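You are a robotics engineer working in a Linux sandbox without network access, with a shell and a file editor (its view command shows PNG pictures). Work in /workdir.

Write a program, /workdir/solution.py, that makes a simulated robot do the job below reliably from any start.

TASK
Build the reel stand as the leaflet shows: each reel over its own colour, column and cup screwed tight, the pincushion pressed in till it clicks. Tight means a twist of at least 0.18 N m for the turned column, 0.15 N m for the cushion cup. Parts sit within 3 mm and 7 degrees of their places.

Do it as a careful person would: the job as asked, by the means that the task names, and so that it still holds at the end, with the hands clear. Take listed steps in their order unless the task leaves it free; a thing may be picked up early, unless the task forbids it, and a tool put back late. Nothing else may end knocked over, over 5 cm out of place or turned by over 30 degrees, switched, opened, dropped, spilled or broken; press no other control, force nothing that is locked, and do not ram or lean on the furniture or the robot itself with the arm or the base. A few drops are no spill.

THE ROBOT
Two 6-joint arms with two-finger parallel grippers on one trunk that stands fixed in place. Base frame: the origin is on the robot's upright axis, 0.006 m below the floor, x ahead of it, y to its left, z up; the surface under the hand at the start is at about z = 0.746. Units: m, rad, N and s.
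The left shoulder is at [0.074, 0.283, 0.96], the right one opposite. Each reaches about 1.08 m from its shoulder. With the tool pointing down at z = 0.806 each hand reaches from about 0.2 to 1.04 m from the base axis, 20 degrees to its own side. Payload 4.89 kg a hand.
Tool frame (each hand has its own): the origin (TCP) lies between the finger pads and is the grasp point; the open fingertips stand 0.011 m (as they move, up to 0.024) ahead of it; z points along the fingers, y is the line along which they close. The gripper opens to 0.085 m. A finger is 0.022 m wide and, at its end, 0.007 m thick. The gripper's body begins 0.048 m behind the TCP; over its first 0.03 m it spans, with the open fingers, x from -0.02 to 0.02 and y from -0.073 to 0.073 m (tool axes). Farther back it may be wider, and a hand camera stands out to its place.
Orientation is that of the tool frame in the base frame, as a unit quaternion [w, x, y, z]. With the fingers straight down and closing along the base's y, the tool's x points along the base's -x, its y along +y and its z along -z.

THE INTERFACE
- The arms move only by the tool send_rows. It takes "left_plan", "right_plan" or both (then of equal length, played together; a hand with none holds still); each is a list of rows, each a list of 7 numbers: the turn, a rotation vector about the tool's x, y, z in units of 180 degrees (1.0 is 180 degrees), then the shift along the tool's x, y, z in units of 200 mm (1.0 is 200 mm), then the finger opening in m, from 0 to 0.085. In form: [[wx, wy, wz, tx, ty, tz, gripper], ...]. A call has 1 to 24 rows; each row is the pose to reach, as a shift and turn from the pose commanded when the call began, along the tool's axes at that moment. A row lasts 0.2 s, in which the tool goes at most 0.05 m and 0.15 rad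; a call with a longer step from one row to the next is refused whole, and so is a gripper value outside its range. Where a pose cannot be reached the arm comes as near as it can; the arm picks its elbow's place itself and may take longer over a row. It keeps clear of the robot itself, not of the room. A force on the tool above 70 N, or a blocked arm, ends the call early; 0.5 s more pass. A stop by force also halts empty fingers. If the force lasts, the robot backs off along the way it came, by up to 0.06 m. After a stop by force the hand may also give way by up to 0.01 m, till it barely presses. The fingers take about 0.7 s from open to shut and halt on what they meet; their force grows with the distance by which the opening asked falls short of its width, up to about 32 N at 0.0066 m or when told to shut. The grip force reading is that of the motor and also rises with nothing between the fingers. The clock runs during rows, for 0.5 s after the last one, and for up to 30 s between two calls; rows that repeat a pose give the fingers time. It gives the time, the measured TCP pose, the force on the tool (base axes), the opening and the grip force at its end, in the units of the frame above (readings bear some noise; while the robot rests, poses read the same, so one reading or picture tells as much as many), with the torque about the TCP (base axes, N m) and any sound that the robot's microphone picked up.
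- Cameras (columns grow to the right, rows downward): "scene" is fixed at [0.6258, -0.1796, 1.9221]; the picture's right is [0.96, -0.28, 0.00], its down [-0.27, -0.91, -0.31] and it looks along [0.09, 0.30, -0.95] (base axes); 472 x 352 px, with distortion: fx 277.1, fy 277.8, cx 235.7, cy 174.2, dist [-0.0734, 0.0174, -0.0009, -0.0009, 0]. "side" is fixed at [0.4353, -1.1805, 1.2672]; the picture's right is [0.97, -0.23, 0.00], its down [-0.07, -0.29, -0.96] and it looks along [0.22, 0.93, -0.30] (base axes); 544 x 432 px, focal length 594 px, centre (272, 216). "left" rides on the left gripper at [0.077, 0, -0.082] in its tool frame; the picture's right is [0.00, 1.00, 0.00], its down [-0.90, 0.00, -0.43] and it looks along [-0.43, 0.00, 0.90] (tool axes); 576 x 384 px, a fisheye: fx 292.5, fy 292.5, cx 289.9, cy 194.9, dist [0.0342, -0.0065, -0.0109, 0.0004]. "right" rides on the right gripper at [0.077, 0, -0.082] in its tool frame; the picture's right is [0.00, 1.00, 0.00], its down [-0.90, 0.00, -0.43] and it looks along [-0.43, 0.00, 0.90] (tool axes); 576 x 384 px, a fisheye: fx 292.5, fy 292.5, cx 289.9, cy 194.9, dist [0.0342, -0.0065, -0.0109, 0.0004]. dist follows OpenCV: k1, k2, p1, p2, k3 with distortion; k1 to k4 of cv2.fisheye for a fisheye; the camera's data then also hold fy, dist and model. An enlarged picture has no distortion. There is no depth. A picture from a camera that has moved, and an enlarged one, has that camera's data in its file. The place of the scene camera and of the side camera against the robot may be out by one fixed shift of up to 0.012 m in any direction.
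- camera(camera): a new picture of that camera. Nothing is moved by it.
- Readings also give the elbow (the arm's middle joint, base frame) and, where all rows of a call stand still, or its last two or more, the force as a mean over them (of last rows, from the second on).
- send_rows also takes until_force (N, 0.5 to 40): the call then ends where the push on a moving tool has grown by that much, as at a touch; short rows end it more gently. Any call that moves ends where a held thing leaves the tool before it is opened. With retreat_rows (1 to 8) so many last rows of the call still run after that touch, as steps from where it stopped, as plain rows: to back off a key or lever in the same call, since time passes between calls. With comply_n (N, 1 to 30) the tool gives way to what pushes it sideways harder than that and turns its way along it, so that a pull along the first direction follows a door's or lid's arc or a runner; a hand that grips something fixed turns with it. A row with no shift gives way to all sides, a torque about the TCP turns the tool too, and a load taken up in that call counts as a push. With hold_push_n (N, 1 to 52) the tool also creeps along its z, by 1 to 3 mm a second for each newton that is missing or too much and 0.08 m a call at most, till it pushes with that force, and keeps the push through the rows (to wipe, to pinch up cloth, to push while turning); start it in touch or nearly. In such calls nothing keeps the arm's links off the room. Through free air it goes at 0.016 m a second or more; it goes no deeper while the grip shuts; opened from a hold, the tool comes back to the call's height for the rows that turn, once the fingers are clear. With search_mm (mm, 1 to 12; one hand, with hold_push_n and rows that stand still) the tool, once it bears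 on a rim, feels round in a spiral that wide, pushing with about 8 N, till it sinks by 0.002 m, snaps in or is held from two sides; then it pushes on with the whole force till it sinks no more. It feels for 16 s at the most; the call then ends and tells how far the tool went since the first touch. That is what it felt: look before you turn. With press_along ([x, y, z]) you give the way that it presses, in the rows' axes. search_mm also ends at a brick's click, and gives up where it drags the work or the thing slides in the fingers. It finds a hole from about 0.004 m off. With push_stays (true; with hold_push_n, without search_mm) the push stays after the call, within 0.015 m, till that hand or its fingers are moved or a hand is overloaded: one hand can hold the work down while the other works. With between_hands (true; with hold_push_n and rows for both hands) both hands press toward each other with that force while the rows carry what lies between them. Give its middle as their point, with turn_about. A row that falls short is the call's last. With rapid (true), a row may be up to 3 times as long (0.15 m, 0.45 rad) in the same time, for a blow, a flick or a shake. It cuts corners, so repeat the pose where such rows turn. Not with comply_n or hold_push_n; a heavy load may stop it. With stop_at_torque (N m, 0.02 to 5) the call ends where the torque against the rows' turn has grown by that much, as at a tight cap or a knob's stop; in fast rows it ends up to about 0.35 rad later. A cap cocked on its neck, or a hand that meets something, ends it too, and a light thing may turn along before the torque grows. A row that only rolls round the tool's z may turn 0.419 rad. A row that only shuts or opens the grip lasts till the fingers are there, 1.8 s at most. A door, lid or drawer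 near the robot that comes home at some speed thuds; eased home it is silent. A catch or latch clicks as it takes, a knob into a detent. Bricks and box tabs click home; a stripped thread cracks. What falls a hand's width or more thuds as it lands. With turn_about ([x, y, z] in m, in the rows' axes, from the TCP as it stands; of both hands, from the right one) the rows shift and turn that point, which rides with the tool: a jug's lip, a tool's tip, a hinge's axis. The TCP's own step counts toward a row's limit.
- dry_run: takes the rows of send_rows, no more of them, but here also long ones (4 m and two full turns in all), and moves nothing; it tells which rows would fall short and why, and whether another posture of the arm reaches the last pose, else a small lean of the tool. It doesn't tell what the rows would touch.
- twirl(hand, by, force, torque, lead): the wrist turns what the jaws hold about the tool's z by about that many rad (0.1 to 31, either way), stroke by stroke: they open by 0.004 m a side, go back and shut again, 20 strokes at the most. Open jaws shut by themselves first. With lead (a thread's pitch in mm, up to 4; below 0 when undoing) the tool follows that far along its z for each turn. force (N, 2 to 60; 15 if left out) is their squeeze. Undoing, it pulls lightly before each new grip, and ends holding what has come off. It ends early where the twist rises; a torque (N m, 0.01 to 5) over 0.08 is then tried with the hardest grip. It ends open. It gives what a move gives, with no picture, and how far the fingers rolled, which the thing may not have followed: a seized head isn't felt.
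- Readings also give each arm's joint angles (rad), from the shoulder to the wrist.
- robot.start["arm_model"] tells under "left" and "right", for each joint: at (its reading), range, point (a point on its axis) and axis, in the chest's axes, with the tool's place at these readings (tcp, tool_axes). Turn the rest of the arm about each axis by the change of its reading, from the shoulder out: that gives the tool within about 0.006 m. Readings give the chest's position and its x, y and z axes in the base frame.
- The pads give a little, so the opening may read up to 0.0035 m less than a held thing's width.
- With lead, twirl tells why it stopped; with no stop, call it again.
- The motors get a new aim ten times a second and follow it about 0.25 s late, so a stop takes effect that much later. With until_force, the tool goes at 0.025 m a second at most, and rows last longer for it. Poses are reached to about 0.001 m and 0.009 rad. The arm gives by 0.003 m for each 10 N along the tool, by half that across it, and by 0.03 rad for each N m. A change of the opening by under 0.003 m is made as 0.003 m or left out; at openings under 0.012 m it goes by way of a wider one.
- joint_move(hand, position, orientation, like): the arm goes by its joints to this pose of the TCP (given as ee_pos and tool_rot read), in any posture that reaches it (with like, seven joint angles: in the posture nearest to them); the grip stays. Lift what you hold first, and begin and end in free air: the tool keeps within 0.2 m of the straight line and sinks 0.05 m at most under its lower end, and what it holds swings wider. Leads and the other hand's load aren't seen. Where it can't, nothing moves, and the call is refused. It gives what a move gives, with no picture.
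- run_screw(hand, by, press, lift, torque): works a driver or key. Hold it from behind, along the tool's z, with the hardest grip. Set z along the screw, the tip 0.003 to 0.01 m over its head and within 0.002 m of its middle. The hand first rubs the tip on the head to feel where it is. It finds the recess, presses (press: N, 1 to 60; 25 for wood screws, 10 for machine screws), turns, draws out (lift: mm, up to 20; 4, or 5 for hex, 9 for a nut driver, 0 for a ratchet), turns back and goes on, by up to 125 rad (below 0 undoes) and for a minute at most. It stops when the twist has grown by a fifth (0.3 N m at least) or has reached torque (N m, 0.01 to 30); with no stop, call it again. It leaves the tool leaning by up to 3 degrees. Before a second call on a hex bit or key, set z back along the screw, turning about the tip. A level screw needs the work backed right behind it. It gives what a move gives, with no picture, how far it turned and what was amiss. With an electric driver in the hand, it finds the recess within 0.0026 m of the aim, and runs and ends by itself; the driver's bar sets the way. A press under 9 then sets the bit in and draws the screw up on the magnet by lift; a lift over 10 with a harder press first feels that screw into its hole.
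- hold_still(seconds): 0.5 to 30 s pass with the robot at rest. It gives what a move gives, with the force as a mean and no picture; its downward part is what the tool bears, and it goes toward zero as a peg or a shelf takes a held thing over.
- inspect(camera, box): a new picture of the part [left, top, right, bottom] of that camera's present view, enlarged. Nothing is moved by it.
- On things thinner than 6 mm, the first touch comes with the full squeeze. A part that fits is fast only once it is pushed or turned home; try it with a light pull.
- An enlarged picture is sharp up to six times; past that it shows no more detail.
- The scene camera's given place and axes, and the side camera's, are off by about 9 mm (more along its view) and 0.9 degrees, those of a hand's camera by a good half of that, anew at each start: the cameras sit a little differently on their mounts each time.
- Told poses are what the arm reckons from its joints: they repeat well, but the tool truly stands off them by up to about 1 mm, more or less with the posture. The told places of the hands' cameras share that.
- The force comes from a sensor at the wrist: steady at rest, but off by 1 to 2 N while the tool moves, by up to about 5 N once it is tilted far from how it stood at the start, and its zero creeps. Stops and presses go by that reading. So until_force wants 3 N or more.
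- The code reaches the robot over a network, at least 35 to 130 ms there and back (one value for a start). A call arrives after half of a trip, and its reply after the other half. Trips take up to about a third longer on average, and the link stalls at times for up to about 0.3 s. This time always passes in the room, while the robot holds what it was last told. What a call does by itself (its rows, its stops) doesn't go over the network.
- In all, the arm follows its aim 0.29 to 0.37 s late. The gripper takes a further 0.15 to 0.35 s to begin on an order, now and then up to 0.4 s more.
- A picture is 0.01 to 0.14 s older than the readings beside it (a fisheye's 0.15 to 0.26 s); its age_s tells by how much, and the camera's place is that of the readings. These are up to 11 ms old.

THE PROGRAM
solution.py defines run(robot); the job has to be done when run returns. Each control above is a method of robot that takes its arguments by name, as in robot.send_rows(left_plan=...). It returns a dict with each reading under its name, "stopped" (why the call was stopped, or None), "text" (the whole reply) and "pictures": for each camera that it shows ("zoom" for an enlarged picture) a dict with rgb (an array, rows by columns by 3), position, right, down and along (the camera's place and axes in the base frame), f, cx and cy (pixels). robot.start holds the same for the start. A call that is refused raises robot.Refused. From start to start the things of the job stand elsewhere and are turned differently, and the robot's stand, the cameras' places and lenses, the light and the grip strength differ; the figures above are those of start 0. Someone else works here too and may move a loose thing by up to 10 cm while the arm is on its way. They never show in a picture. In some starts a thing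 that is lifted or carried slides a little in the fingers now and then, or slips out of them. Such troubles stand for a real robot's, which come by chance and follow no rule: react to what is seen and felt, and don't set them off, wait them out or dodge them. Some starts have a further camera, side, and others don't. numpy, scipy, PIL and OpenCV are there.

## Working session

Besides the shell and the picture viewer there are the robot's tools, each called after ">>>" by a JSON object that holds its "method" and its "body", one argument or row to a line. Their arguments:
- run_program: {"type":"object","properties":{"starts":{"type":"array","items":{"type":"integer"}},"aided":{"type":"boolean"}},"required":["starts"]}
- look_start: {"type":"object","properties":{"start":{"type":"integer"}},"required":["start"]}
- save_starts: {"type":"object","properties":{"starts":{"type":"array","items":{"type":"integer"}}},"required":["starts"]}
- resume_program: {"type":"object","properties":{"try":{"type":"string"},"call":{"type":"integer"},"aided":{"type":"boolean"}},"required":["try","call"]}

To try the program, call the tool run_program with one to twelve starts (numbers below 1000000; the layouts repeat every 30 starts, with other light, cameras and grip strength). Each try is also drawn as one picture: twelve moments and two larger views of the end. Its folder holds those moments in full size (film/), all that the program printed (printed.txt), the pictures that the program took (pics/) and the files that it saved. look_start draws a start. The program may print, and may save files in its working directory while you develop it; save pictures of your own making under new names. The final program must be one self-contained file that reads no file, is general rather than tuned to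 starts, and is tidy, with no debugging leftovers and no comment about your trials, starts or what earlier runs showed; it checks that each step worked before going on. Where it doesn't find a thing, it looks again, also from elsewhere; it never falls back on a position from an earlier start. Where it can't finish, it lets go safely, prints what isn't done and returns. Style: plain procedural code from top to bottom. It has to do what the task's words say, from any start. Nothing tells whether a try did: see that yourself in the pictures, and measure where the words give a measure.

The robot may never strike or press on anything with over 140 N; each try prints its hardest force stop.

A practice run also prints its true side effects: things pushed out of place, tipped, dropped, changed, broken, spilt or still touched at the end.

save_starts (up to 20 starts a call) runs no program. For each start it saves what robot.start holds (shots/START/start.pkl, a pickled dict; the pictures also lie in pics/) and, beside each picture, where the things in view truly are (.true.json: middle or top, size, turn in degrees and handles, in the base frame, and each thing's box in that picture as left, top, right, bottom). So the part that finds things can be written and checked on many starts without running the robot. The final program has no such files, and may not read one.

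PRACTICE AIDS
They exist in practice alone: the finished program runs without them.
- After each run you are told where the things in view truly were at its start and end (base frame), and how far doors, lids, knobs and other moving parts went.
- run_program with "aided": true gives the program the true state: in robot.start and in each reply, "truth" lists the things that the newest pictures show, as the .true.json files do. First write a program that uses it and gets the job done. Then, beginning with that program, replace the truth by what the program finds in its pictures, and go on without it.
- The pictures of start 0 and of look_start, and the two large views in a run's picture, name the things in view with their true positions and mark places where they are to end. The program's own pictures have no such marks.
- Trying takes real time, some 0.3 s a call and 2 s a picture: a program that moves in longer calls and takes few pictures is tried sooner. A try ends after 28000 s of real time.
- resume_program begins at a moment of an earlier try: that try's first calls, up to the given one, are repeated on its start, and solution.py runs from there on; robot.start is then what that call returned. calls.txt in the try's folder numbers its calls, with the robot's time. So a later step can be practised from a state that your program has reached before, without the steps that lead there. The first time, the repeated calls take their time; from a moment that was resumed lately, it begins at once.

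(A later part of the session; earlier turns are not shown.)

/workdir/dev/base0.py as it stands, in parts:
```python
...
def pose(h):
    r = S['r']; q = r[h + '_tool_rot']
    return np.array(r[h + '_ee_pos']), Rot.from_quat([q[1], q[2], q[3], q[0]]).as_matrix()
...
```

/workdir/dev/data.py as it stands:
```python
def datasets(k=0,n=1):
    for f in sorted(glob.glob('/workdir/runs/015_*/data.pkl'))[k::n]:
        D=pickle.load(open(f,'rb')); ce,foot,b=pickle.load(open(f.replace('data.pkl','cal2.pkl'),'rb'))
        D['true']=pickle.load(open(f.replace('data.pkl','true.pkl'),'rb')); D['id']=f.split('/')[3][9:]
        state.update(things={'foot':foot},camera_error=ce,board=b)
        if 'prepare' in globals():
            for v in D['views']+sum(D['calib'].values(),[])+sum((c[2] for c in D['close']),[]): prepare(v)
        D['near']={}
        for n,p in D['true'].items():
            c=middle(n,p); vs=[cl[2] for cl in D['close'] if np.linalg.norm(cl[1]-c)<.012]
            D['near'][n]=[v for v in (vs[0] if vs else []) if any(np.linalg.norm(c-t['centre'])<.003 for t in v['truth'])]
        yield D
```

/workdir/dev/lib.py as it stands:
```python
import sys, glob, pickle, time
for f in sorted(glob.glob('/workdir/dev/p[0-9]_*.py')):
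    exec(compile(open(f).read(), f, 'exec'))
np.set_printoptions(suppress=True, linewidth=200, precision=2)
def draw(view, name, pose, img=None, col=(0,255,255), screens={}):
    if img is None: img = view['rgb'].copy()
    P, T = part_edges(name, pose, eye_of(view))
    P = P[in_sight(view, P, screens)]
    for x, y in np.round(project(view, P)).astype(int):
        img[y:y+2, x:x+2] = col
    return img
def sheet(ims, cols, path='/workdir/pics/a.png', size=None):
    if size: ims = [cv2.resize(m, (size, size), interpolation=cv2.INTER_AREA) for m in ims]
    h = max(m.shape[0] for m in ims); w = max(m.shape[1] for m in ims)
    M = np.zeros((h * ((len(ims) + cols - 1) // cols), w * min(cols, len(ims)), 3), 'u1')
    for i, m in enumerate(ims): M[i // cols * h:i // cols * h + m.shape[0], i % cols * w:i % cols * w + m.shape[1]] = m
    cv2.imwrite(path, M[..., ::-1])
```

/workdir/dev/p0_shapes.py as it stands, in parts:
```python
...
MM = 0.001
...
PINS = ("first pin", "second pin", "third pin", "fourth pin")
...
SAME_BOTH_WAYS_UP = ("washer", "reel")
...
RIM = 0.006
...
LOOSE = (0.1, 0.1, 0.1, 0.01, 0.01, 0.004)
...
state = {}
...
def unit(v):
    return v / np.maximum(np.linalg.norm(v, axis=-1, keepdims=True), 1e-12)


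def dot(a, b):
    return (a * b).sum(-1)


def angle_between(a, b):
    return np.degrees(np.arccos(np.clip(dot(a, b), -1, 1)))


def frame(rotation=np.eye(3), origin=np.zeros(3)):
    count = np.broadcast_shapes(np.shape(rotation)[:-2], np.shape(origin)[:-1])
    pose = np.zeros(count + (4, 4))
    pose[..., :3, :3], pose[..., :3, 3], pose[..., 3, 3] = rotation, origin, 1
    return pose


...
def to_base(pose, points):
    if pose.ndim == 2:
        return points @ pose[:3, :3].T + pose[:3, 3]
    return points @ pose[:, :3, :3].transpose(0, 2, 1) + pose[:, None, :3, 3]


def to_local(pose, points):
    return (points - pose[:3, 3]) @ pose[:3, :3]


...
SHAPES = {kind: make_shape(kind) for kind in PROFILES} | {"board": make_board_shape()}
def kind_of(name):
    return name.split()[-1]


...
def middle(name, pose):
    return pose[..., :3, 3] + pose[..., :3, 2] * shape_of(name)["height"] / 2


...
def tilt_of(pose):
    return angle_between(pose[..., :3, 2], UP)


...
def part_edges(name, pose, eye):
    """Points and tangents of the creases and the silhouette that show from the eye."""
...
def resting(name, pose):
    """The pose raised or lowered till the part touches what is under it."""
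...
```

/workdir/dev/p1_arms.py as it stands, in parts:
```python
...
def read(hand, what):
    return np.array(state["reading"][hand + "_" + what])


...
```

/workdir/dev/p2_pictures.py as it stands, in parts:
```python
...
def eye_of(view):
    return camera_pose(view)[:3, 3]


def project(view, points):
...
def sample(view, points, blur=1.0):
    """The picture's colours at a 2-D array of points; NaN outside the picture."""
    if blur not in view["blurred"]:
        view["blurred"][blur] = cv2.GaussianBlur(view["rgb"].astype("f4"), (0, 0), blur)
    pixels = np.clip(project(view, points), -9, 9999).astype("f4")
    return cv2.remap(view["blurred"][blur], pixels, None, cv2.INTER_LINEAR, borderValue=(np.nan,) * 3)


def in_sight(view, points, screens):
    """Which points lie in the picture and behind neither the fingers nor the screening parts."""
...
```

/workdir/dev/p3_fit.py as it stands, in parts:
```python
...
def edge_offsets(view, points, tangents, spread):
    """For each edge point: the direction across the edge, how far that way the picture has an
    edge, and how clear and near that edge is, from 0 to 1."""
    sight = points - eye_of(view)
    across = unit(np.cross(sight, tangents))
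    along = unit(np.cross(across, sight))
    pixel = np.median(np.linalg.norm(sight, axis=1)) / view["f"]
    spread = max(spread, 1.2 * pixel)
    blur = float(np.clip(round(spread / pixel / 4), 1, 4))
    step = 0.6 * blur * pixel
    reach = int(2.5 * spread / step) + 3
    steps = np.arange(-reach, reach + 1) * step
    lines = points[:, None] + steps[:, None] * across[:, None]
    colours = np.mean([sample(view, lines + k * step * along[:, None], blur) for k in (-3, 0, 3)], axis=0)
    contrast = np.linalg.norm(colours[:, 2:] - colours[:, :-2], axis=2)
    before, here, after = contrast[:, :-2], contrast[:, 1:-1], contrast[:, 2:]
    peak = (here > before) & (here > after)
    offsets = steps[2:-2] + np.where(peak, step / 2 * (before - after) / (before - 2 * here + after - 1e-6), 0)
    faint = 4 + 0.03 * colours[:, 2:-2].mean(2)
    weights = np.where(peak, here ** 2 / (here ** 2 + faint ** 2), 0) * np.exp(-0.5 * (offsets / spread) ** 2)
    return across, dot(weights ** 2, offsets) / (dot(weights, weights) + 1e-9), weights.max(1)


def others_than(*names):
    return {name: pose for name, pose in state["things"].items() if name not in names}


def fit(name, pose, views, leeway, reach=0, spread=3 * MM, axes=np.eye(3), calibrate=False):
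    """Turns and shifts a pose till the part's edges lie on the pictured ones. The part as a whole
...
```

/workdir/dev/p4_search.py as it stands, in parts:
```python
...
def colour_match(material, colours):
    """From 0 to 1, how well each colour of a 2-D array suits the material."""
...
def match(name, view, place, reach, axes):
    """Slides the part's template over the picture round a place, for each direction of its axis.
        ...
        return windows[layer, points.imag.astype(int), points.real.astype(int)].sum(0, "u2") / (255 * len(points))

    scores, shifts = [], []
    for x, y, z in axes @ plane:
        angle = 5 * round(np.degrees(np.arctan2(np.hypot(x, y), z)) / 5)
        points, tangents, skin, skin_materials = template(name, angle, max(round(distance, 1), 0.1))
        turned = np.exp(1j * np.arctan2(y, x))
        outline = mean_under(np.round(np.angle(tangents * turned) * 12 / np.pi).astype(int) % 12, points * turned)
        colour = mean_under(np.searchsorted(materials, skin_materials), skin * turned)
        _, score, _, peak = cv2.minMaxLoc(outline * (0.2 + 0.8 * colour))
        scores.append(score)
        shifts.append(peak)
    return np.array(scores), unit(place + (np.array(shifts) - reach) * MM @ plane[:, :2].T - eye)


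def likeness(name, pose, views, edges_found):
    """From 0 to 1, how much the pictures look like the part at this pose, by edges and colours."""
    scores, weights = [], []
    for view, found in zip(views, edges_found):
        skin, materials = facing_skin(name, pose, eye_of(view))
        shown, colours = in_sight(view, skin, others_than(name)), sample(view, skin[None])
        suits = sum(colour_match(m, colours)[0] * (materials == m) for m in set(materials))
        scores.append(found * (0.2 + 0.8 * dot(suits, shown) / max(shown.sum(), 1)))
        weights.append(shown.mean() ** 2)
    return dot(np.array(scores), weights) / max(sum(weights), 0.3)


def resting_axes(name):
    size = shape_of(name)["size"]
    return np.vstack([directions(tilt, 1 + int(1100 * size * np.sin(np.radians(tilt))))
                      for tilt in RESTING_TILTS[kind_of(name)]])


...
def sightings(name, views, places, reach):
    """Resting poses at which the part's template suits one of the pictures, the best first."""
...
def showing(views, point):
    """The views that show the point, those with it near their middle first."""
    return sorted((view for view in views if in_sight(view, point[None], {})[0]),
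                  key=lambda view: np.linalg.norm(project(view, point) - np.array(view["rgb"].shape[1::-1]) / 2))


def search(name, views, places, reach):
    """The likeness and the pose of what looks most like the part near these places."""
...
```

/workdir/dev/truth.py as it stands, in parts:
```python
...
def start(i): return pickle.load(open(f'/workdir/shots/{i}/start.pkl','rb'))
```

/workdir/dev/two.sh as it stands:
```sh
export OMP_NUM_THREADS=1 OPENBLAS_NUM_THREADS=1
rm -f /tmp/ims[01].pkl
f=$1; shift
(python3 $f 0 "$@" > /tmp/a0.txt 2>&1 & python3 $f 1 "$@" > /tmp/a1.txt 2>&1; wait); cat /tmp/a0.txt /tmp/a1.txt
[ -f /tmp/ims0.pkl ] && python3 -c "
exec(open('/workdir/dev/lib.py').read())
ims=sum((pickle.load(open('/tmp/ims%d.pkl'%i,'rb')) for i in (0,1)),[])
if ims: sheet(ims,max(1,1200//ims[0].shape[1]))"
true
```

View /workdir/pics/a.png

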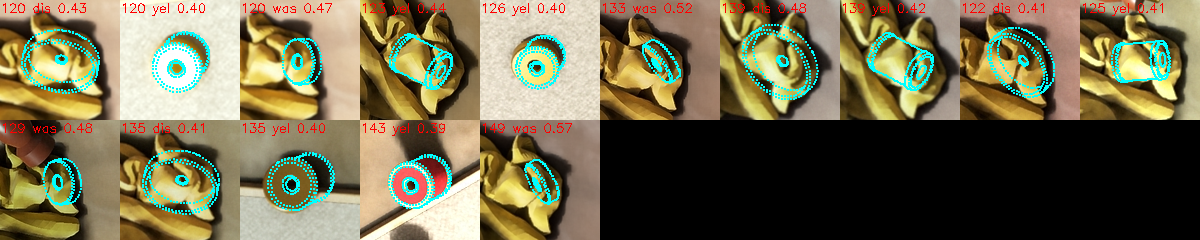

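```bash
cd /workdir && cat > /tmp/t12.py <<'EOF'
exec(open('/workdir/dev/lib.py').read()); exec(open('/workdir/dev/data.py').read())
for D in datasets():
    for i,n in (('120','column'),('126','pincushion'),('125','green reel'),('123','washer'),('149','yellow reel'),('143','pincushion')):
        if i!=D['id']: continue
        t=D['true'][n]; c=middle(n,t); state['things']={k:p for k,p in D['true'].items() if k!=n}
        print(i,n,to_local(state['board'],c))
        for v in showing(D['views'],c):
            s,l=match(n,v,c,.01,t[None,:3,2]); s2,l2=match(n,v,c+[.03,.03,0],.045,resting_axes(n)); print('  true',s,s2.max(),project(v,c),v['rgb'].shape)
        places=to_base(state['board'],np.array([(x,y,.015) for x in np.arange(-.2,.21,.08) for y in np.arange(-.52,.53,.08)]))
        print([round(np.linalg.norm(middle(n,p)-c)*1e3) for _,p in zip(range(40),sightings(n,D['views'],places,.045))])
EOF
python3 /tmp/t12.py
```

```text
120 column [0.1  0.09 0.01]
  true [0.2] 0.20333965227049428 [423.08 316.41] (576, 576, 3)
  true [0.28] 0.3054114571318724 [ 92.97 343.99] (576, 576, 3)
[464, 472, 234, 468, 227, 472, 467, 276, 241, 460, 1, 223, 220, 230, 217, 391, 215, 473, 279, 90, 234, 304, 229, 363, 234, 86, 467, 215, 302, 253, 230, 55, 327, 1, 468, 226, 77, 79, 380, 248]
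123 washer [-0.13  0.18  0.  ]
  true [0.39] 0.40665538667464085 [240.77 348.98] (576, 576, 3)
[663, 668, 658, 662, 675, 676, 629, 662, 671, 676, 661, 639, 263, 663, 658, 657, 682, 665, 653, 481, 638, 666, 470, 436, 470, 658, 384, 468, 4, 679, 664, 661, 5, 437, 474, 643, 468, 8, 639, 356]
125 green reel [-0.17 -0.39  0.01]
  true [0.32] 0.35069713927691626 [381.18 300.67] (576, 576, 3)
  true [0.35] 0.36756428154413545 [259.39  95.44] (576, 576, 3)
[472, 814, 445, 816, 600, 772, 2, 472, 579, 5, 2, 3, 583, 495, 5, 487, 2, 489, 806, 2, 477, 1, 335, 345, 470, 333, 2, 2, 495, 815, 813, 810, 478, 584, 467, 5, 481, 376, 769, 814]
126 pincushion [-0.17 -0.23  0.01]
  true [0.28] 0.3100978552408618 [219.64 284.06] (576, 576, 3)
  true [0.12] 0.13944700015663491 [545.23  24.21] (576, 576, 3)
[545, 469, 545, 552, 404, 2, 479, 3, 656, 550, 469, 414, 414, 478, 402, 484, 481, 485, 3, 405, 411, 478, 415, 409, 413, 477, 403, 471, 411, 407, 413, 469, 404, 401, 405, 482, 7, 5, 441, 414]
143 pincushion [-0.11 -0.35  0.02]
  true [0.26] 0.3249444640950062 [436.92 243.49] (576, 576, 3)
  true [0.26] 0.30047671921056 [167.73 406.83] (576, 576, 3)
[711, 5, 633, 5, 522, 543, 4, 716, 414, 712, 712, 5, 413, 416, 711, 411, 5, 537, 410, 537, 521, 654, 532, 408, 7, 535, 4, 4, 6, 12, 10, 405, 410, 4, 544, 141, 654, 401, 522, 528]
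149 yellow reel [-0.12 -0.44  0.01]
  true [0.42] 0.41376133509903606 [337.82 297.79] (576, 576, 3)
  true [0.37] 0.37880741936861895 [ 58.13 386.84] (576, 576, 3)
[10, 12, 478, 481, 476, 475, 440, 2, 470, 495, 477, 479, 3, 4, 470, 609, 476, 435, 8, 476, 13, 494, 604, 18, 454, 495, 477, 12, 607, 487, 424, 321, 454, 4, 449, 438, 806, 600, 12, 444]
```

```bash
cd /workdir && sed -i 's/mean_under(np.searchsorted(materials/mean_under(12 + np.searchsorted(materials/' dev/p4_search.py && python3 /tmp/t12.py && bash dev/two.sh /tmp/t8.py
```

```text
120 column [0.1  0.09 0.01]
  true [0.61] 0.5673034792885927 [423.08 316.41] (576, 576, 3)
  true [0.65] 0.6059541407151096 [ 92.97 343.99] (576, 576, 3)
[1, 1, 5, 0, 1, 4, 5, 246, 6, 246, 51, 263, 243, 561, 231, 529, 213, 301, 240, 244, 388, 221, 233, 497, 351, 241, 280, 427, 563, 34, 507, 482, 465, 573, 503, 40, 459, 214, 501, 468]
123 washer [-0.13  0.18  0.  ]
  true [0.71] 0.7090933504207784 [240.77 348.98] (576, 576, 3)
[1, 489, 4, 489, 433, 5, 6, 434, 436, 8, 492, 436, 490, 438, 441, 468, 443, 7, 446, 431, 503, 458, 508, 630, 468, 500, 462, 439, 512, 500, 437, 331, 148, 475, 146, 427, 618, 508, 612, 467]
125 green reel [-0.17 -0.39  0.01]
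  true [0.8] 0.7741760997906788 [381.18 300.67] (576, 576, 3)
  true [0.74] 0.6893137101114957 [259.39  95.44] (576, 576, 3)
[2, 1, 1, 2, 2, 5, 1, 1, 1, 1, 1, 2, 5, 1, 6, 5, 9, 5, 9, 11, 5, 7, 588, 11, 767, 5, 589, 6, 5, 5, 583, 8, 8, 597, 595, 773, 8, 6, 5, 586]
126 pincushion [-0.17 -0.23  0.01]
  true [0.81] 0.7714810542953565 [219.64 284.06] (576, 576, 3)
  true [0.37] 0.3110285514118501 [545.23  24.21] (576, 576, 3)
[1, 1, 4, 3, 3, 3, 2, 442, 2, 403, 405, 7, 399, 401, 8, 415, 404, 545, 3, 406, 14, 18, 8, 7, 405, 7, 407, 396, 672, 7, 410, 406, 672, 407, 400, 2, 397, 375, 22, 19]
143 pincushion [-0.11 -0.35  0.02]
  true [0.79] 0.8850604741765988 [436.92 243.49] (576, 576, 3)
  true [0.74] 0.7685199504464095 [167.73 406.83] (576, 576, 3)
[4, 4, 4, 4, 1, 7, 5, 8, 2, 4, 4, 5, 5, 4, 7, 7, 13, 11, 12, 8, 11, 12, 402, 16, 399, 13, 407, 202, 3, 205, 4, 403, 262, 654, 202, 362, 197, 4, 3, 400]
149 yellow reel [-0.12 -0.44  0.01]
  true [0.91] 0.8474840548506984 [337.82 297.79] (576, 576, 3)
  true [0.84] 0.8366131522064165 [ 58.13 386.84] (576, 576, 3)
[1, 2, 1, 9, 8, 4, 5, 3, 9, 476, 475, 472, 479, 474, 477, 4, 479, 472, 6, 457, 24, 476, 438, 473, 455, 421, 441, 485, 455, 434, 476, 494, 474, 2, 7, 435, 442, 316, 484, 421]
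120 tier 0.50/0.10 colu 0.73/0.22 dish 0.59/0.41 cup 0.66/0.32 pinc 0.75/0.00 blue 0.65/0.00 gree 0.71/0.00 yell 0.45/0.40 red  0.72/0.25 wash 0.46/0.50 [BAD 0.50 e479 a31 n1] 31s
123 tier 0.55/0.13 colu 0.72/0.25 dish 0.65/0.00 cup 0.60/0.00 pinc 0.66/0.00 [BAD 0.69 e1 a15 n2] blue 0.75/0.00 gree 0.76/0.00 yell 0.57/0.42 red  0.80/0.23 wash 0.55/0.62 [BAD 0.62 e438 a20 n1] 36s
126 tier 0.65/0.17 colu 0.75/0.34 dish 0.69/0.48 cup 0.74/0.46 pinc 0.77/0.34 blue 0.70/0.00 gree 0.68/0.00 yell 0.46/0.45 red  0.80/0.23 wash 0.69/0.00 35s
133 tier 0.65/0.18 colu 0.80/0.31 dish 0.77/0.00 cup 0.70/0.00 pinc 0.80/0.00 blue 0.77/0.34 gree 0.79/0.00 yell 0.66/0.31 red  0.78/0.00 wash 0.70/0.48 34s
139 tier 0.58/0.10 colu 0.67/0.28 dish 0.63/0.43 cup 0.62/0.00 pinc 0.62/0.00 [BAD 0.64 e1 a13 n3] blue 0.65/0.34 gree 0.73/0.00 yell 0.48/0.34 red  0.65/0.00 wash 0.59/0.53 33s
146 tier 0.45/0.11 colu 0.71/0.29 dish 0.65/0.44 cup 0.69/0.39 pinc 0.71/0.00 blue 0.68/0.30 gree 0.75/0.00 yell 0.63/0.41 red  0.75/0.00 wash 0.73/0.00 36s
122 tier 0.59/0.18 colu 0.78/0.35 dish 0.53/0.37 cup 0.71/0.00 pinc 0.68/0.00 blue 0.64/0.00 gree 0.70/0.00 yell 0.67/0.40 red  0.67/0.00 wash 0.56/0.00 31s
125 tier 0.56/0.13 colu 0.72/0.31 dish 0.73/0.41 cup 0.59/0.00 pinc 0.67/0.00 blue 0.79/0.33 gree 0.83/0.00 yell 0.56/0.39 red  0.73/0.20 wash 0.51/0.55 [BAD 0.55 e342 a34 n2] 34s
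129 tier 0.60/0.14 colu 0.72/0.24 dish 0.78/0.43 cup 0.74/0.51 pinc 0.81/0.00 blue 0.79/0.18 gree 0.77/0.00 yell 0.60/0.40 red  0.70/0.23 wash 0.52/0.45 35s
135 tier 0.58/0.12 colu 0.70/0.32 dish 0.56/0.44 cup 0.47/0.30 pinc 0.69/0.00 blue 0.72/0.00 gree 0.68/0.34 yell 0.49/0.54 [BAD 0.54 e578 a21 n3] red  0.73/0.00 wash 0.73/0.51 32s
143 tier 0.64/0.15 colu 0.78/0.29 dish 0.64/0.39 cup 0.71/0.00 pinc 0.58/0.00 [BAD 0.72 e2 a19 n2] blue 0.75/0.00 gree 0.73/0.00 yell 0.42/0.41 red  0.81/0.00 wash 0.66/0.00 35s
149 tier 0.63/0.18 colu 0.75/0.25 dish 0.69/0.42 cup 0.71/0.00 pinc 0.74/0.00 blue 0.63/0.00 gree 0.73/0.31 yell 0.71/0.42 red  0.70/0.00 wash 0.70/0.00 33s
```

```bash
cd /workdir && cat > /tmp/t13.py <<'EOF'
exec(open('/workdir/dev/lib.py').read()); exec(open('/workdir/dev/data.py').read())
def oriented(n,p,v):
    P,T=part_edges(n,p,eye_of(v)); ok=in_sight(v,P,others_than(n)); P,T=P[ok],T[ok]
    sight=P-eye_of(v); across=unit(np.cross(sight,T)); along=unit(np.cross(across,sight)); px=np.median(np.linalg.norm(sight,axis=1))/v['f']
    a,o,w=edge_offsets(v,P,T,.3*MM); P=P+a*o[:,None]; st=max(px,.3*MM)
    g=[np.linalg.norm(sample(v,(P+st*d)[None])-sample(v,(P-st*d)[None]),axis=2)[0] for d in (across,along)]
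    c=g[0]**2/(g[0]**2+g[1]**2+1e-6)
    return np.nan_to_num([w.mean(),(w*c**4).mean(),(w*c**12).mean()])
for D in datasets(int(sys.argv[1]),2):
    b=state['board']
    places=to_base(b,np.array([(x,y,.015) for x in np.arange(-.2,.21,.08) for y in np.arange(-.52,.53,.08)]))
    for n in ('washer','yellow reel','dish'):
        state['things']={k:p for k,p in D['true'].items() if k not in ('washer','yellow reel',n)+PINS}
        s,p=search(n,D['views'],places,.045); t=D['true'][n]
        far=[r[1] for r in state['dbg'] if r[1] is not None and np.linalg.norm(middle(n,r[1])-middle(n,t))>.02]
        line='%s %-6s'%(D['id'],n[:6])
        for p in [t]+far[:1]:
            seeing=showing(D['views'],middle(n,p))[:3]; p,q=fit(n,p,seeing,LOOSE,spread=MM)
            line+=' | like %.2f q %.2f tm %.2f or %s dz %3.0f'%(likeness(n,p,seeing,q),q.mean(),np.mean([match(n,v,middle(n,p),.002,p[None,:3,2])[0] for v in seeing]),np.mean([oriented(n,p,v) for v in seeing],0),(p-resting(n,p))[2,3]*1e3)
        print(line)
EOF
bash dev/two.sh /tmp/t13.py | sort -k2,2
```

```text
120 dish   | like 0.59 q 0.75 tm 0.60 or [0.72 0.69 0.64] dz  -1 | like 0.41 q 0.43 tm 0.48 or [0.43 0.22 0.15] dz  -2
122 dish   | like 0.53 q 0.61 tm 0.78 or [0.59 0.52 0.45] dz  -3 | like 0.37 q 0.42 tm 0.49 or [0.42 0.21 0.13] dz  17
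123 dish   | like 0.65 q 0.77 tm 0.69 or [0.76 0.68 0.61] dz  -2
125 dish   | like 0.73 q 0.76 tm 0.88 or [0.76 0.68 0.6 ] dz   0 | like 0.41 q 0.43 tm 0.52 or [0.43 0.21 0.14] dz   4
126 dish   | like 0.69 q 0.77 tm 0.84 or [0.72 0.67 0.62] dz  -1 | like 0.49 q 0.54 tm 0.55 or [0.55 0.27 0.16] dz  -6
129 dish   | like 0.78 q 0.78 tm 0.94 or [0.78 0.72 0.66] dz   0 | like 0.43 q 0.45 tm 0.51 or [0.45 0.24 0.16] dz   2
133 dish   | like 0.77 q 0.83 tm 0.87 or [0.73 0.67 0.6 ] dz  -2
135 dish   | like 0.56 q 0.73 tm 0.73 or [0.73 0.68 0.62] dz  -3 | like 0.44 q 0.48 tm 0.48 or [0.47 0.25 0.16] dz   0
139 dish   | like 0.63 q 0.67 tm 0.69 or [0.64 0.58 0.51] dz  -2 | like 0.43 q 0.48 tm 0.42 or [0.46 0.26 0.19] dz  -1
143 dish   | like 0.64 q 0.77 tm 0.76 or [0.75 0.67 0.59] dz  -1 | like 0.40 q 0.45 tm 0.53 or [0.45 0.24 0.16] dz -10
146 dish   | like 0.65 q 0.72 tm 0.67 or [0.68 0.63 0.57] dz  -1 | like 0.45 q 0.46 tm 0.52 or [0.46 0.28 0.21] dz  -2
149 dish   | like 0.69 q 0.76 tm 0.84 or [0.74 0.67 0.59] dz  -2 | like 0.43 q 0.44 tm 0.50 or [0.43 0.23 0.15] dz  -1
120 washer | like 0.46 q 0.62 tm 0.67 or [0.62 0.59 0.55] dz  -4 | like 0.50 q 0.50 tm 0.58 or [0.5  0.32 0.22] dz  -1
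122 washer | like 0.56 q 0.74 tm 0.60 or [0.68 0.6  0.52] dz  -0
123 washer | like 0.55 q 0.75 tm 0.70 or [0.75 0.71 0.67] dz  -4 | like 0.63 q 0.63 tm 0.49 or [0.63 0.4  0.27] dz  -4
125 washer | like 0.51 q 0.73 tm 0.68 or [0.73 0.67 0.62] dz   1 | like 0.55 q 0.56 tm 0.61 or [0.56 0.34 0.24] dz  14
126 washer | like 0.69 q 0.77 tm 0.86 or [0.77 0.71 0.65] dz  -1
129 washer | like 0.52 q 0.75 tm 0.71 or [0.74 0.68 0.62] dz  -1 | like 0.45 q 0.48 tm 0.60 or [0.48 0.31 0.23] dz   2
133 washer | like 0.70 q 0.81 tm 0.77 or [0.76 0.62 0.52] dz   1 | like 0.36 q 0.43 tm 0.62 or [0.43 0.29 0.21] dz  17
135 washer | like 0.73 q 0.74 tm 0.86 or [0.74 0.62 0.54] dz  -1 | like 0.52 q 0.54 tm 0.61 or [0.54 0.32 0.21] dz   2
139 washer | like 0.59 q 0.70 tm 0.77 or [0.69 0.62 0.55] dz  -1 | like 0.55 q 0.56 tm 0.54 or [0.56 0.34 0.25] dz   0
143 washer | like 0.66 q 0.79 tm 0.78 or [0.77 0.7  0.63] dz  -1
146 washer | like 0.73 q 0.76 tm 0.82 or [0.74 0.6  0.51] dz  -2
149 washer | like 0.70 q 0.76 tm 0.87 or [0.75 0.69 0.63] dz  -1
120 yellow | like 0.45 q 0.52 tm 0.68 or [0.52 0.46 0.4 ] dz  -2 | like 0.40 q 0.49 tm 0.72 or [0.49 0.43 0.39] dz  -4
122 yellow | like 0.67 q 0.77 tm 0.67 or [0.69 0.51 0.41] dz   1 | like 0.39 q 0.44 tm 0.59 or [0.42 0.32 0.24] dz -23
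123 yellow | like 0.57 q 0.66 tm 0.74 or [0.66 0.59 0.54] dz  -3 | like 0.43 q 0.47 tm 0.51 or [0.46 0.23 0.15] dz   6
125 yellow | like 0.56 q 0.65 tm 0.72 or [0.65 0.58 0.5 ] dz   0 | like 0.39 q 0.49 tm 0.69 or [0.48 0.39 0.31] dz -21
126 yellow | like 0.46 q 0.55 tm 0.66 or [0.53 0.46 0.4 ] dz  -1 | like 0.45 q 0.47 tm 0.65 or [0.47 0.41 0.37] dz   0
129 yellow | like 0.60 q 0.70 tm 0.78 or [0.7  0.62 0.54] dz  -1 | like 0.38 q 0.44 tm 0.56 or [0.43 0.32 0.24] dz -23
133 yellow | like 0.66 q 0.69 tm 0.84 or [0.62 0.55 0.49] dz  -2 | like 0.31 q 0.44 tm 0.51 or [0.44 0.31 0.24] dz -23
135 yellow | like 0.49 q 0.57 tm 0.61 or [0.56 0.47 0.4 ] dz  -1 | like 0.54 q 0.58 tm 0.82 or [0.58 0.48 0.41] dz  12
139 yellow | like 0.48 q 0.55 tm 0.71 or [0.54 0.45 0.39] dz  -1 | like 0.34 q 0.39 tm 0.67 or [0.39 0.3  0.23] dz -26
143 yellow | like 0.42 q 0.55 tm 0.64 or [0.55 0.48 0.42] dz  -1 | like 0.40 q 0.46 tm 0.66 or [0.45 0.35 0.27] dz -24
146 yellow | like 0.63 q 0.65 tm 0.87 or [0.63 0.56 0.49] dz  -2 | like 0.41 q 0.44 tm 0.61 or [0.44 0.31 0.25] dz  -3
149 yellow | like 0.71 q 0.72 tm 0.87 or [0.71 0.6  0.51] dz  -1 | like 0.41 q 0.46 tm 0.76 or [0.45 0.36 0.29] dz -24
```

```bash
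cd /workdir && python3 - <<'EOF'
s=open('dev/p3_fit.py').read()
old=s[s.index("    colours = np.mean([sample"):s.index("    return across, dot(weights")]
new='''    strips = [sample(view, lines + k * step * along[:, None], blur) for k in (-3, -1, 1, 3)]
    colours = np.mean(strips, axis=0)
    contrast = np.linalg.norm(colours[:, 2:] - colours[:, :-2], axis=2)
    before, here, after = contrast[:, :-2], contrast[:, 1:-1], contrast[:, 2:]
    peak = (here > before) & (here > after)
    offsets = steps[2:-2] + np.where(peak, step / 2 * (before - after) / (before - 2 * here + after - 1e-6), 0)
    faint = (4 + 0.03 * colours[:, 2:-2].mean(2)) / (here + 0.1)
    askew = np.linalg.norm(strips[2] - strips[1], axis=2)[:, 2:-2] / (here + 0.1)
    weights = np.where(peak, np.exp(-5 * askew ** 2 - 0.5 * (offsets / spread) ** 2) / (1 + faint ** 2), 0)
'''
open('dev/p3_fit.py','w').write(s.replace(old,new))
s=open('dev/p4_search.py').read()
s=s.replace('''    return dot(np.array(scores), weights) / max(sum(weights), 0.3)
''','''    sunk = max(resting(name, pose)[2, 3] - pose[2, 3], 0)
    return dot(np.array(scores), weights) / max(sum(weights), 0.3) / (1 + (sunk / 0.015) ** 4)
''')
open('dev/p4_search.py','w').write(s)
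EOF
sed -i "s/ORDER=.*/ORDER=('tier','column','dish','cup','pincushion','washer')+REELS/" /tmp/t8.py; bash dev/two.sh /tmp/t8.py
```

```text
120 tier 0.48/0.06 colu 0.54/0.11 dish 0.56/0.21 cup 0.58/0.21 pinc 0.64/0.00 wash 0.43/0.30 blue 0.58/0.00 gree 0.63/0.00 yell 0.39/0.20 red  0.64/0.00 36s
123 tier 0.53/0.07 colu 0.49/0.12 dish 0.58/0.00 cup 0.55/0.00 pinc 0.58/0.00 wash 0.52/0.38 blue 0.68/0.00 gree 0.70/0.00 yell 0.52/0.35 red  0.73/0.21 38s
126 tier 0.61/0.09 colu 0.54/0.18 dish 0.65/0.23 cup 0.65/0.38 pinc 0.65/0.20 wash 0.64/0.00 blue 0.64/0.00 gree 0.62/0.00 yell 0.40/0.36 red  0.71/0.00 37s
133 tier 0.62/0.12 colu 0.62/0.20 dish 0.72/0.00 cup 0.60/0.00 pinc 0.67/0.00 wash 0.58/0.23 blue 0.72/0.33 gree 0.72/0.00 yell 0.60/0.00 red  0.70/0.00 45s
139 tier 0.55/0.08 colu 0.47/0.17 dish 0.58/0.22 cup 0.50/0.00 pinc 0.54/0.00 [BAD 0.54 e1 a14 n3] wash 0.53/0.33 blue 0.57/0.31 gree 0.66/0.00 yell 0.41/0.19 red  0.57/0.00 47s
146 tier 0.43/0.06 colu 0.52/0.15 dish 0.61/0.26 cup 0.58/0.26 pinc 0.61/0.00 wash 0.59/0.00 blue 0.54/0.28 gree 0.68/0.00 yell 0.56/0.00 red  0.67/0.00 49s
122 tier 0.55/0.12 colu 0.59/0.17 dish 0.46/0.17 cup 0.64/0.00 pinc 0.60/0.00 wash 0.52/0.00 blue 0.60/0.00 gree 0.62/0.00 yell 0.49/0.26 red  0.61/0.00 35s
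125 tier 0.53/0.08 colu 0.50/0.13 dish 0.64/0.23 cup 0.55/0.00 pinc 0.60/0.00 wash 0.47/0.30 blue 0.62/0.30 gree 0.65/0.00 yell 0.49/0.00 red  0.66/0.00 36s
129 tier 0.57/0.07 colu 0.49/0.13 dish 0.72/0.22 cup 0.65/0.40 pinc 0.70/0.00 wash 0.48/0.28 blue 0.71/0.21 gree 0.69/0.00 yell 0.54/0.19 red  0.54/0.00 37s
135 tier 0.55/0.08 colu 0.49/0.22 dish 0.52/0.22 cup 0.44/0.16 pinc 0.63/0.00 wash 0.61/0.29 blue 0.51/0.00 gree 0.59/0.30 yell 0.41/0.00 red  0.67/0.00 41s
143 tier 0.59/0.08 colu 0.60/0.14 dish 0.57/0.21 cup 0.62/0.00 pinc 0.50/0.00 [BAD 0.61 e2 a19 n2] wash 0.61/0.00 blue 0.68/0.00 gree 0.67/0.00 yell 0.38/0.21 red  0.75/0.00 46s
149 tier 0.60/0.10 colu 0.51/0.14 dish 0.63/0.20 cup 0.65/0.21 pinc 0.64/0.00 wash 0.64/0.00 blue 0.49/0.00 gree 0.58/0.27 yell 0.59/0.24 red  0.62/0.00 44s
```

```bash
cd /workdir && python3 - <<'EOF'
s=open('dev/p4_search.py').read()
s=s.replace('''        suits = sum(colour_match(m, colours)[0] * (materials == m) for m in set(materials))
        scores.append(found * (0.2 + 0.8 * dot(suits, shown) / max(shown.sum(), 1)))
''','''        suits = sum(colour_match(m, colours)[0] * (materials == m) for m in set(materials))
        telling = shown * np.where(materials == "c", 0.2, 1)
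        scores.append(found * (0.2 + 0.8 * dot(suits, telling) / max(telling.sum(), 1)))
''')
open('dev/p4_search.py','w').write(s)
EOF
cat > /tmp/t14.py <<'EOF'
exec(open('/workdir/dev/lib.py').read()); exec(open('/workdir/dev/data.py').read())
R={}; ims=[]
for D in datasets(int(sys.argv[1]),2):
    for n,t in D['true'].items():
        vs=D['near'][n]
        if len(vs)<2: continue
        state['things']={k:p for k,p in D['true'].items() if k!=n}; t0=time.time()
        s,p=search(n,vs,[middle(n,t)+[.004,-.003,0]],.02)
        o=min(vs[0]['truth'],key=lambda o:np.linalg.norm(middle(n,t)-o['centre']))
        e=(middle(n,p)-o['centre'])*1e3; a=angle_between(p[:3,2],t[:3,2]); tl=tilt_of(p)
        if kind_of(n) in SAME_BOTH_WAYS_UP and a>90: a=180-a; tl=180-tl
        oth=[r[0] for r in state['dbg'] if r[1] is not None and 10<angle_between(r[1][:3,2],p[:3,2])<(170 if kind_of(n) in SAME_BOTH_WAYS_UP else 181)]+[0]
        R.setdefault(kind_of(n),[]).append((s,oth[0]/s,np.hypot(*e[:2]),e[2],abs(tl-o['tilt']),a,time.time()-t0))
        if a>5 or np.linalg.norm(e)>2.2:
            print(D['id'],n,round(s,2),e,round(tl),o['tilt'],round(a))
            ims+=[cv2.resize(draw(v,n,p),(300,300),interpolation=cv2.INTER_AREA) for v in vs]
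for k,r in R.items(): print('%-10s'%k,'min',np.min(r,0)[[0,3]],'med',np.median(r,0),'max',np.max(r,0)[1:])
pickle.dump(ims,open('/tmp/ims%s.pkl'%sys.argv[1],'wb'))
EOF
bash dev/two.sh /tmp/t14.py
```

```text
washer     min [ 0.63 -0.26] med [0.7  0.5  0.29 0.22 0.24 0.43 1.51] max [0.63 1.1  0.39 0.56 2.27 1.57]
tier       min [ 0.49 -0.85] med [ 0.55  0.    0.29 -0.15  0.14  0.06  0.79] max [0.   0.37 0.3  0.4  0.1  1.09]
dish       min [ 0.59 -0.61] med [ 0.62  0.56  0.72 -0.13  0.16  0.16  0.86] max [0.76 1.54 0.02 0.52 0.42 0.92]
pin        min [ 0.53 -0.43] med [0.62 0.24 0.5  0.22 0.13 0.17 1.02] max [0.38 1.69 1.16 0.2  0.43 1.16]
reel       min [ 0.48 -0.88] med [ 0.75  0.44  0.66 -0.36  0.18  0.23  1.95] max [0.5  1.3  0.18 0.56 0.47 2.11]
column     min [ 0.52 -0.94] med [ 0.6   0.19  0.48 -0.3   0.1   0.07  1.88] max [0.46 1.77 0.19 0.27 0.21 2.15]
cup        min [ 0.53 -0.93] med [ 0.66  0.39  0.49 -0.66  0.08  0.19  1.71] max [ 0.41  0.73 -0.49  0.15  0.37  2.08]
pincushion min [ 0.52 -1.46] med [ 0.59  0.61  0.68 -0.39  0.71  1.88  1.21] max [0.78 0.72 0.27 0.96 2.62 1.25]
washer     min [ 0.6  -0.03] med [0.72 0.56 0.54 0.17 0.33 0.87 1.48] max [0.58 0.82 0.91 0.55 1.2  1.68]
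tier       min [ 0.53 -0.21] med [0.55 0.   0.55 0.42 0.13 0.08 0.79] max [0.   0.87 0.85 0.2  0.15 0.84]
dish       min [ 0.58 -0.73] med [ 0.64  0.55  0.53 -0.42  0.31  0.11  0.88] max [0.78 0.98 0.15 0.6  0.22 0.95]
pin        min [ 0.61 -1.49] med [0.64 0.25 0.59 0.13 0.17 0.15 1.02] max [0.37 1.07 1.   0.32 0.3  1.12]
reel       min [ 0.46 -1.29] med [ 0.73  0.42  0.53 -0.28  0.19  0.23  1.93] max [0.51 1.5  0.54 2.06 2.25 2.55]
column     min [ 0.56 -1.11] med [ 0.58  0.17  0.79 -0.21  0.19  0.14  1.8 ] max [0.38 1.1  0.59 0.37 0.31 2.33]
cup        min [ 0.56 -0.97] med [ 0.69  0.48  0.16 -0.15  0.14  0.24  1.72] max [0.5  1.52 0.25 0.49 0.56 2.12]
pincushion min [ 0.51 -1.58] med [ 0.6   0.56  0.55 -0.22  0.61  0.8   1.31] max [0.84 0.74 0.12 0.85 1.73 1.51]
```

View /workdir/pics/a.png

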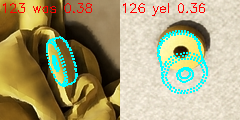

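```bash
cd /workdir && grep -h -i -E "heard|twirl" runs/01[0-4]*/log.txt | cut -c1-520 | tail -12; python3 - <<'EOF'
import pickle
s=pickle.load(open('/workdir/shots/0/start.pkl','rb')); print([k for k in s])
print([(j['range']) for j in s['arm_model']['left']['joints']] if 'joints' in s['arm_model']['left'] else s['arm_model']['left'].keys())
EOF
cat > /tmp/t15.py <<'EOF'
exec(open('/workdir/dev/lib.py').read()); exec(open('/workdir/dev/data.py').read())
for D in datasets(int(sys.argv[1]),2):
    t0=time.time(); R=[]; foot=state['things']['foot']
    for dz in (0,.01):
        b=D['board'].copy(); b[2,3]=to_base(foot,SHAPES['foot']['hull'])[:,2].min()+dz
        LW=(1e-6,1e-6,.05,.03,.03,1e-5)
        b,q=fit('board',b,D['views'],LW,spread=.02)
        for ax in np.eye(3)[:2]:
            r=sorted((fit('board',b@frame(origin=ax*k*RIM),D['views'],LW,spread=.002) for k in range(-3,4)),key=lambda r:-r[1].mean()); b,q=r[0]
        R.append((q.mean(),b,[round(float(x[1].mean()),3) for x in r if np.linalg.norm(x[0]-b)>.003][:1]))
    q,b,o=max(R,key=lambda r:r[0]); t=[o for o in D['truth'] if o['name'].endswith('board')][0]
    b2,_=fit('board',b,D['views']+sum(D['calib'].values(),[]),(1e-6,1e-6,.05,.03,.03,.002),spread=.002)
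    line='%s q %.3f %s other %.2f e %s z %s %.0fs'%(D['id'],q,o,min(r[0] for r in R),(b[:2,3]-t['centre'][:2])*1e3,(np.array([b[2,3],b2[2,3],foot[2,3]])-D['true']['first pin'][2,3]+.002)*1e3,time.time()-t0)
    state['board']=b; state['things']={k:p for k,p in D['true'].items() if k not in PINS}
    places=to_base(b,np.array([(x,y,.015) for x in np.arange(-.2,.21,.08) for y in np.arange(-.52,.53,.08)])); t0=time.time()
    for n in PINS+('fifth pin',):
        s,p=search(n,D['views'],places,.045); state['things'][n]=p
        line+=' %.2f/%.0f'%(s,min(np.linalg.norm((p-D['true'][k])[:3,3]) for k in PINS)*1e3)
    print(line,'%.0fs'%(time.time()-t0))
EOF
bash dev/two.sh /tmp/t15.py
```

```text
[3 286]     twirl {'hand': 'left', 'by': 12, 'force': 15, 'lead': 2, 'torque': 0.25} p [394.7  -3.1 869.6] F [ 0.2 -0.6  0.1] T [0.09, 0.01, -0.01] o 0.0406 0.1 STOP fingers rolled: 0.0 | strokes: 2 | stopped: the twist at the wrist rose to the torque asked for
[5 299]     twirl {'hand': 'left', 'by': 12, 'force': 15, 'lead': 2, 'torque': 0.25} p [394.9  -3.2 869.8] F [ 0.3 -0.4  0. ] T [0.05, 0.03, -0.01] o 0.0398 0.1 STOP fingers rolled: 0.0 | strokes: 2 | stopped: the twist at the wrist rose to the torque asked for
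[7 311]     twirl {'hand': 'left', 'by': 12, 'force': 15, 'lead': 2, 'torque': 0.4} p [396.1  -3.8 866.8] F [ 0.7 -0.7  0. ] T [0.04, -0.02, -0.02] o 0.0 24.3 STOP fingers rolled: 9.25 | strokes: 7 | stopped: the grip shut on nothing
[62 477]     twirl {'hand': 'left', 'by': 8, 'force': 15, 'lead': 2, 'torque': 0.07} p [395.3  -2.6 924.1] F [-0.1 -0.3  0.4] T [0.05, -0.01, -0.01] o 0.0 22.6 STOP fingers rolled: 2.618 | strokes: 2 | stopped: the grip shut on nothing
[64 500]     twirl {'hand': 'left', 'by': 8, 'force': 15, 'lead': 2, 'torque': 0.07} p [395.2  -2.6 924.1] F [-0.1 -0.3  0.3] T [0.06, -0.01, -0.01] o 0.0 22.7 STOP fingers rolled: 0.0 | strokes: 0 | stopped: the jaws are shut, and hold nothing
[66 502]     twirl {'hand': 'left', 'by': 8, 'force': 15, 'lead': 2, 'torque': 0.22} p [395.2  -2.6 924.1] F [ 0.1 -0.3  0.5] T [0.05, 0.02, -0.01] o 0.0 22.7 STOP fingers rolled: 0.0 | strokes: 0 | stopped: the jaws are shut, and hold nothing
[1 237]     twirl {'hand': 'left', 'by': 12, 'force': 15, 'lead': 1.2, 'torque': 0.07} p [395.7  -3.8 869.8] F [ 0.2 -0.1 -0.1] T [0.02, 0.04, 0.0] o 0.0398 0.0 STOP fingers rolled: 9.477 | strokes: 6 | stopped: the twist at the wrist rose to the torque asked for
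[3 288]     twirl {'hand': 'left', 'by': 0.5, 'force': 15, 'lead': 1.2, 'torque': 0.25} p [395.5  -3.5 870. ] F [ 0.2 -0.4  0.2] T [0.07, 0.05, -0.01] o 0.0406 0.1 STOP fingers rolled: 0.0 | strokes: 2 | stopped: the twist at the wrist rose to the torque asked for
[252 718]     twirl {'hand': 'left', 'by': 6, 'force': 15, 'lead': 1, 'torque': 0.07} p [395.1  -3.3 931.9] F [ 0.3 -0.2  0.5] T [0.02, 0.03, -0.01] o 0.0616 0.0  fingers rolled: 6.004 | strokes: 4
[254 749]     twirl {'hand': 'left', 'by': 20, 'force': 15, 'lead': 1, 'torque': 0.07} p [395.5  -3.4 931.1] F [ 0.4 -0.1  0. ] T [0.01, 0.04, -0.02] o 0.0616 0.1 STOP fingers rolled: 12.601 | strokes: 7 | stopped: the twist at the wrist rose to the torque asked for
[256 813]     twirl {'hand': 'left', 'by': 0.5, 'force': 15, 'lead': 1, 'torque': 0.21} p [395.5  -3.5 931.3] F [ 0.2  0.1 -0.6] T [-0.01, 0.01, -0.02] o 0.0616 0.1 STOP fingers rolled: 0.0 | strokes: 2 | stopped: the twist at the wrist rose to the torque asked for
[295 893]     send_rows {'hold_push_n': 20} p [395.7  -2.5 969.1] F [-2.3 -2.4 19.1] T [-0.12, 0.18, 0.02] o 0.0211 2.0  heard: snap
['stopped', 'text', 'clock', 'left_ee_pos', 'left_tool_rot', 'left_wrist_force', 'left_ft_torque', 'left_opening', 'left_gripper_force', 'left_joint angles', 'left_elbow', 'right_ee_pos', 'right_tool_rot', 'right_wrist_force', 'right_ft_torque', 'right_opening', 'right_gripper_force', 'right_joint angles', 'right_elbow', 'chest position', 'chest axes', 'pictures', 'arm_model']
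dict_keys(['at', 'range', 'point', 'axis', 'slides', 'tcp', 'tool_axes'])
120 q 0.624 [0.575] other 0.51 e [-0.32  0.03] z [ 0.42 -0.54  0.49] 8s 0.47/1 0.45/2 0.46/0 0.24/119 0.28/25 17s
123 q 0.625 [0.575] other 0.51 e [-0.7   0.06] z [ 0.23 -1.22 -0.46] 9s 0.54/2 0.53/4 0.51/2 0.27/118 0.31/201 17s
126 q 0.515 [0.473] other 0.48 e [-0.9   0.79] z [-0.23 -1.19 -0.08] 9s 0.45/2 0.44/2 0.44/3 0.27/118 0.26/129 17s
133 q 0.647 [0.586] other 0.55 e [ 0.74 -0.3 ] z [ 0.7  -0.29  0.73] 8s 0.50/1 0.48/1 0.48/1 0.46/1 0.38/1 18s
139 q 0.543 [0.542] other 0.46 e [1.04 6.07] z [1.29 0.35 1.4 ] 8s 0.44/1 0.42/2 0.42/2 0.39/2 0.36/164 16s
146 q 0.709 [0.645] other 0.57 e [-0.25 -0.01] z [-0.52 -2.07 -0.47] 8s 0.51/3 0.46/3 0.45/4 0.25/130 0.41/2 17s
122 q 0.572 [0.502] other 0.52 e [ 1.38 -1.82] z [-0.04 -0.15  0.17] 9s 0.50/3 0.49/4 0.47/3 0.26/117 0.25/187 18s
125 q 0.663 [0.583] other 0.56 e [ 0.27 -0.83] z [0.09 0.5  0.19] 9s 0.46/2 0.43/1 0.27/115 0.41/1 0.26/129 17s
129 q 0.749 [0.654] other 0.68 e [-0.3   0.29] z [-0.22 -1.11 -0.16] 8s 0.54/2 0.52/1 0.50/1 0.49/2 0.24/140 17s
135 q 0.591 [0.532] other 0.49 e [-0.65  0.85] z [ 1.1  -0.43  1.13] 9s 0.45/2 0.45/1 0.43/1 0.34/411 0.24/144 16s
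143 q 0.478 [0.437] other 0.44 e [-0.29  1.1 ] z [-0.52 -0.81 -0.39] 9s 0.46/1 0.45/2 0.47/1 0.24/117 0.24/128 17s
149 q 0.660 [0.567] other 0.54 e [0.54 0.37] z [ 0.8   0.46 -0.03] 9s 0.51/2 0.50/2 0.49/1 0.29/140 0.49/2 16s
```

```bash
cd /workdir && cat > /tmp/t16.py <<'EOF'
exec(open('/workdir/dev/lib.py').read()); exec(open('/workdir/dev/data.py').read())
for D in datasets():
    L=np.array([to_local(state['board'],D['true'][n][:3,3]) for n in PINS])*1e3
    if D['id'] in ('120','133','146'): print(L[np.lexsort((L[:,1].round(-1),L[:,0].round(-1)))].round(1).tolist())
    if D['id']=='139':
        sheet([draw(v,'board',state['board']) for v in D['views'][:2]+D['views'][6:]],3,size=430)
EOF
python3 /tmp/t16.py
```

```text
[[45.8, -205.8, 1.2], [45.8, -155.5, 1.6], [95.7, -205.7, 1.8], [95.7, -155.7, 1.5]]
[[44.5, -205.0, 1.5], [44.9, -155.3, 1.3], [94.5, -205.0, 1.8], [95.0, -155.4, 1.7]]
[[45.4, -205.3, 2.3], [45.5, -155.0, 2.5], [95.6, -205.0, 2.4], [95.5, -155.0, 2.4]]
```

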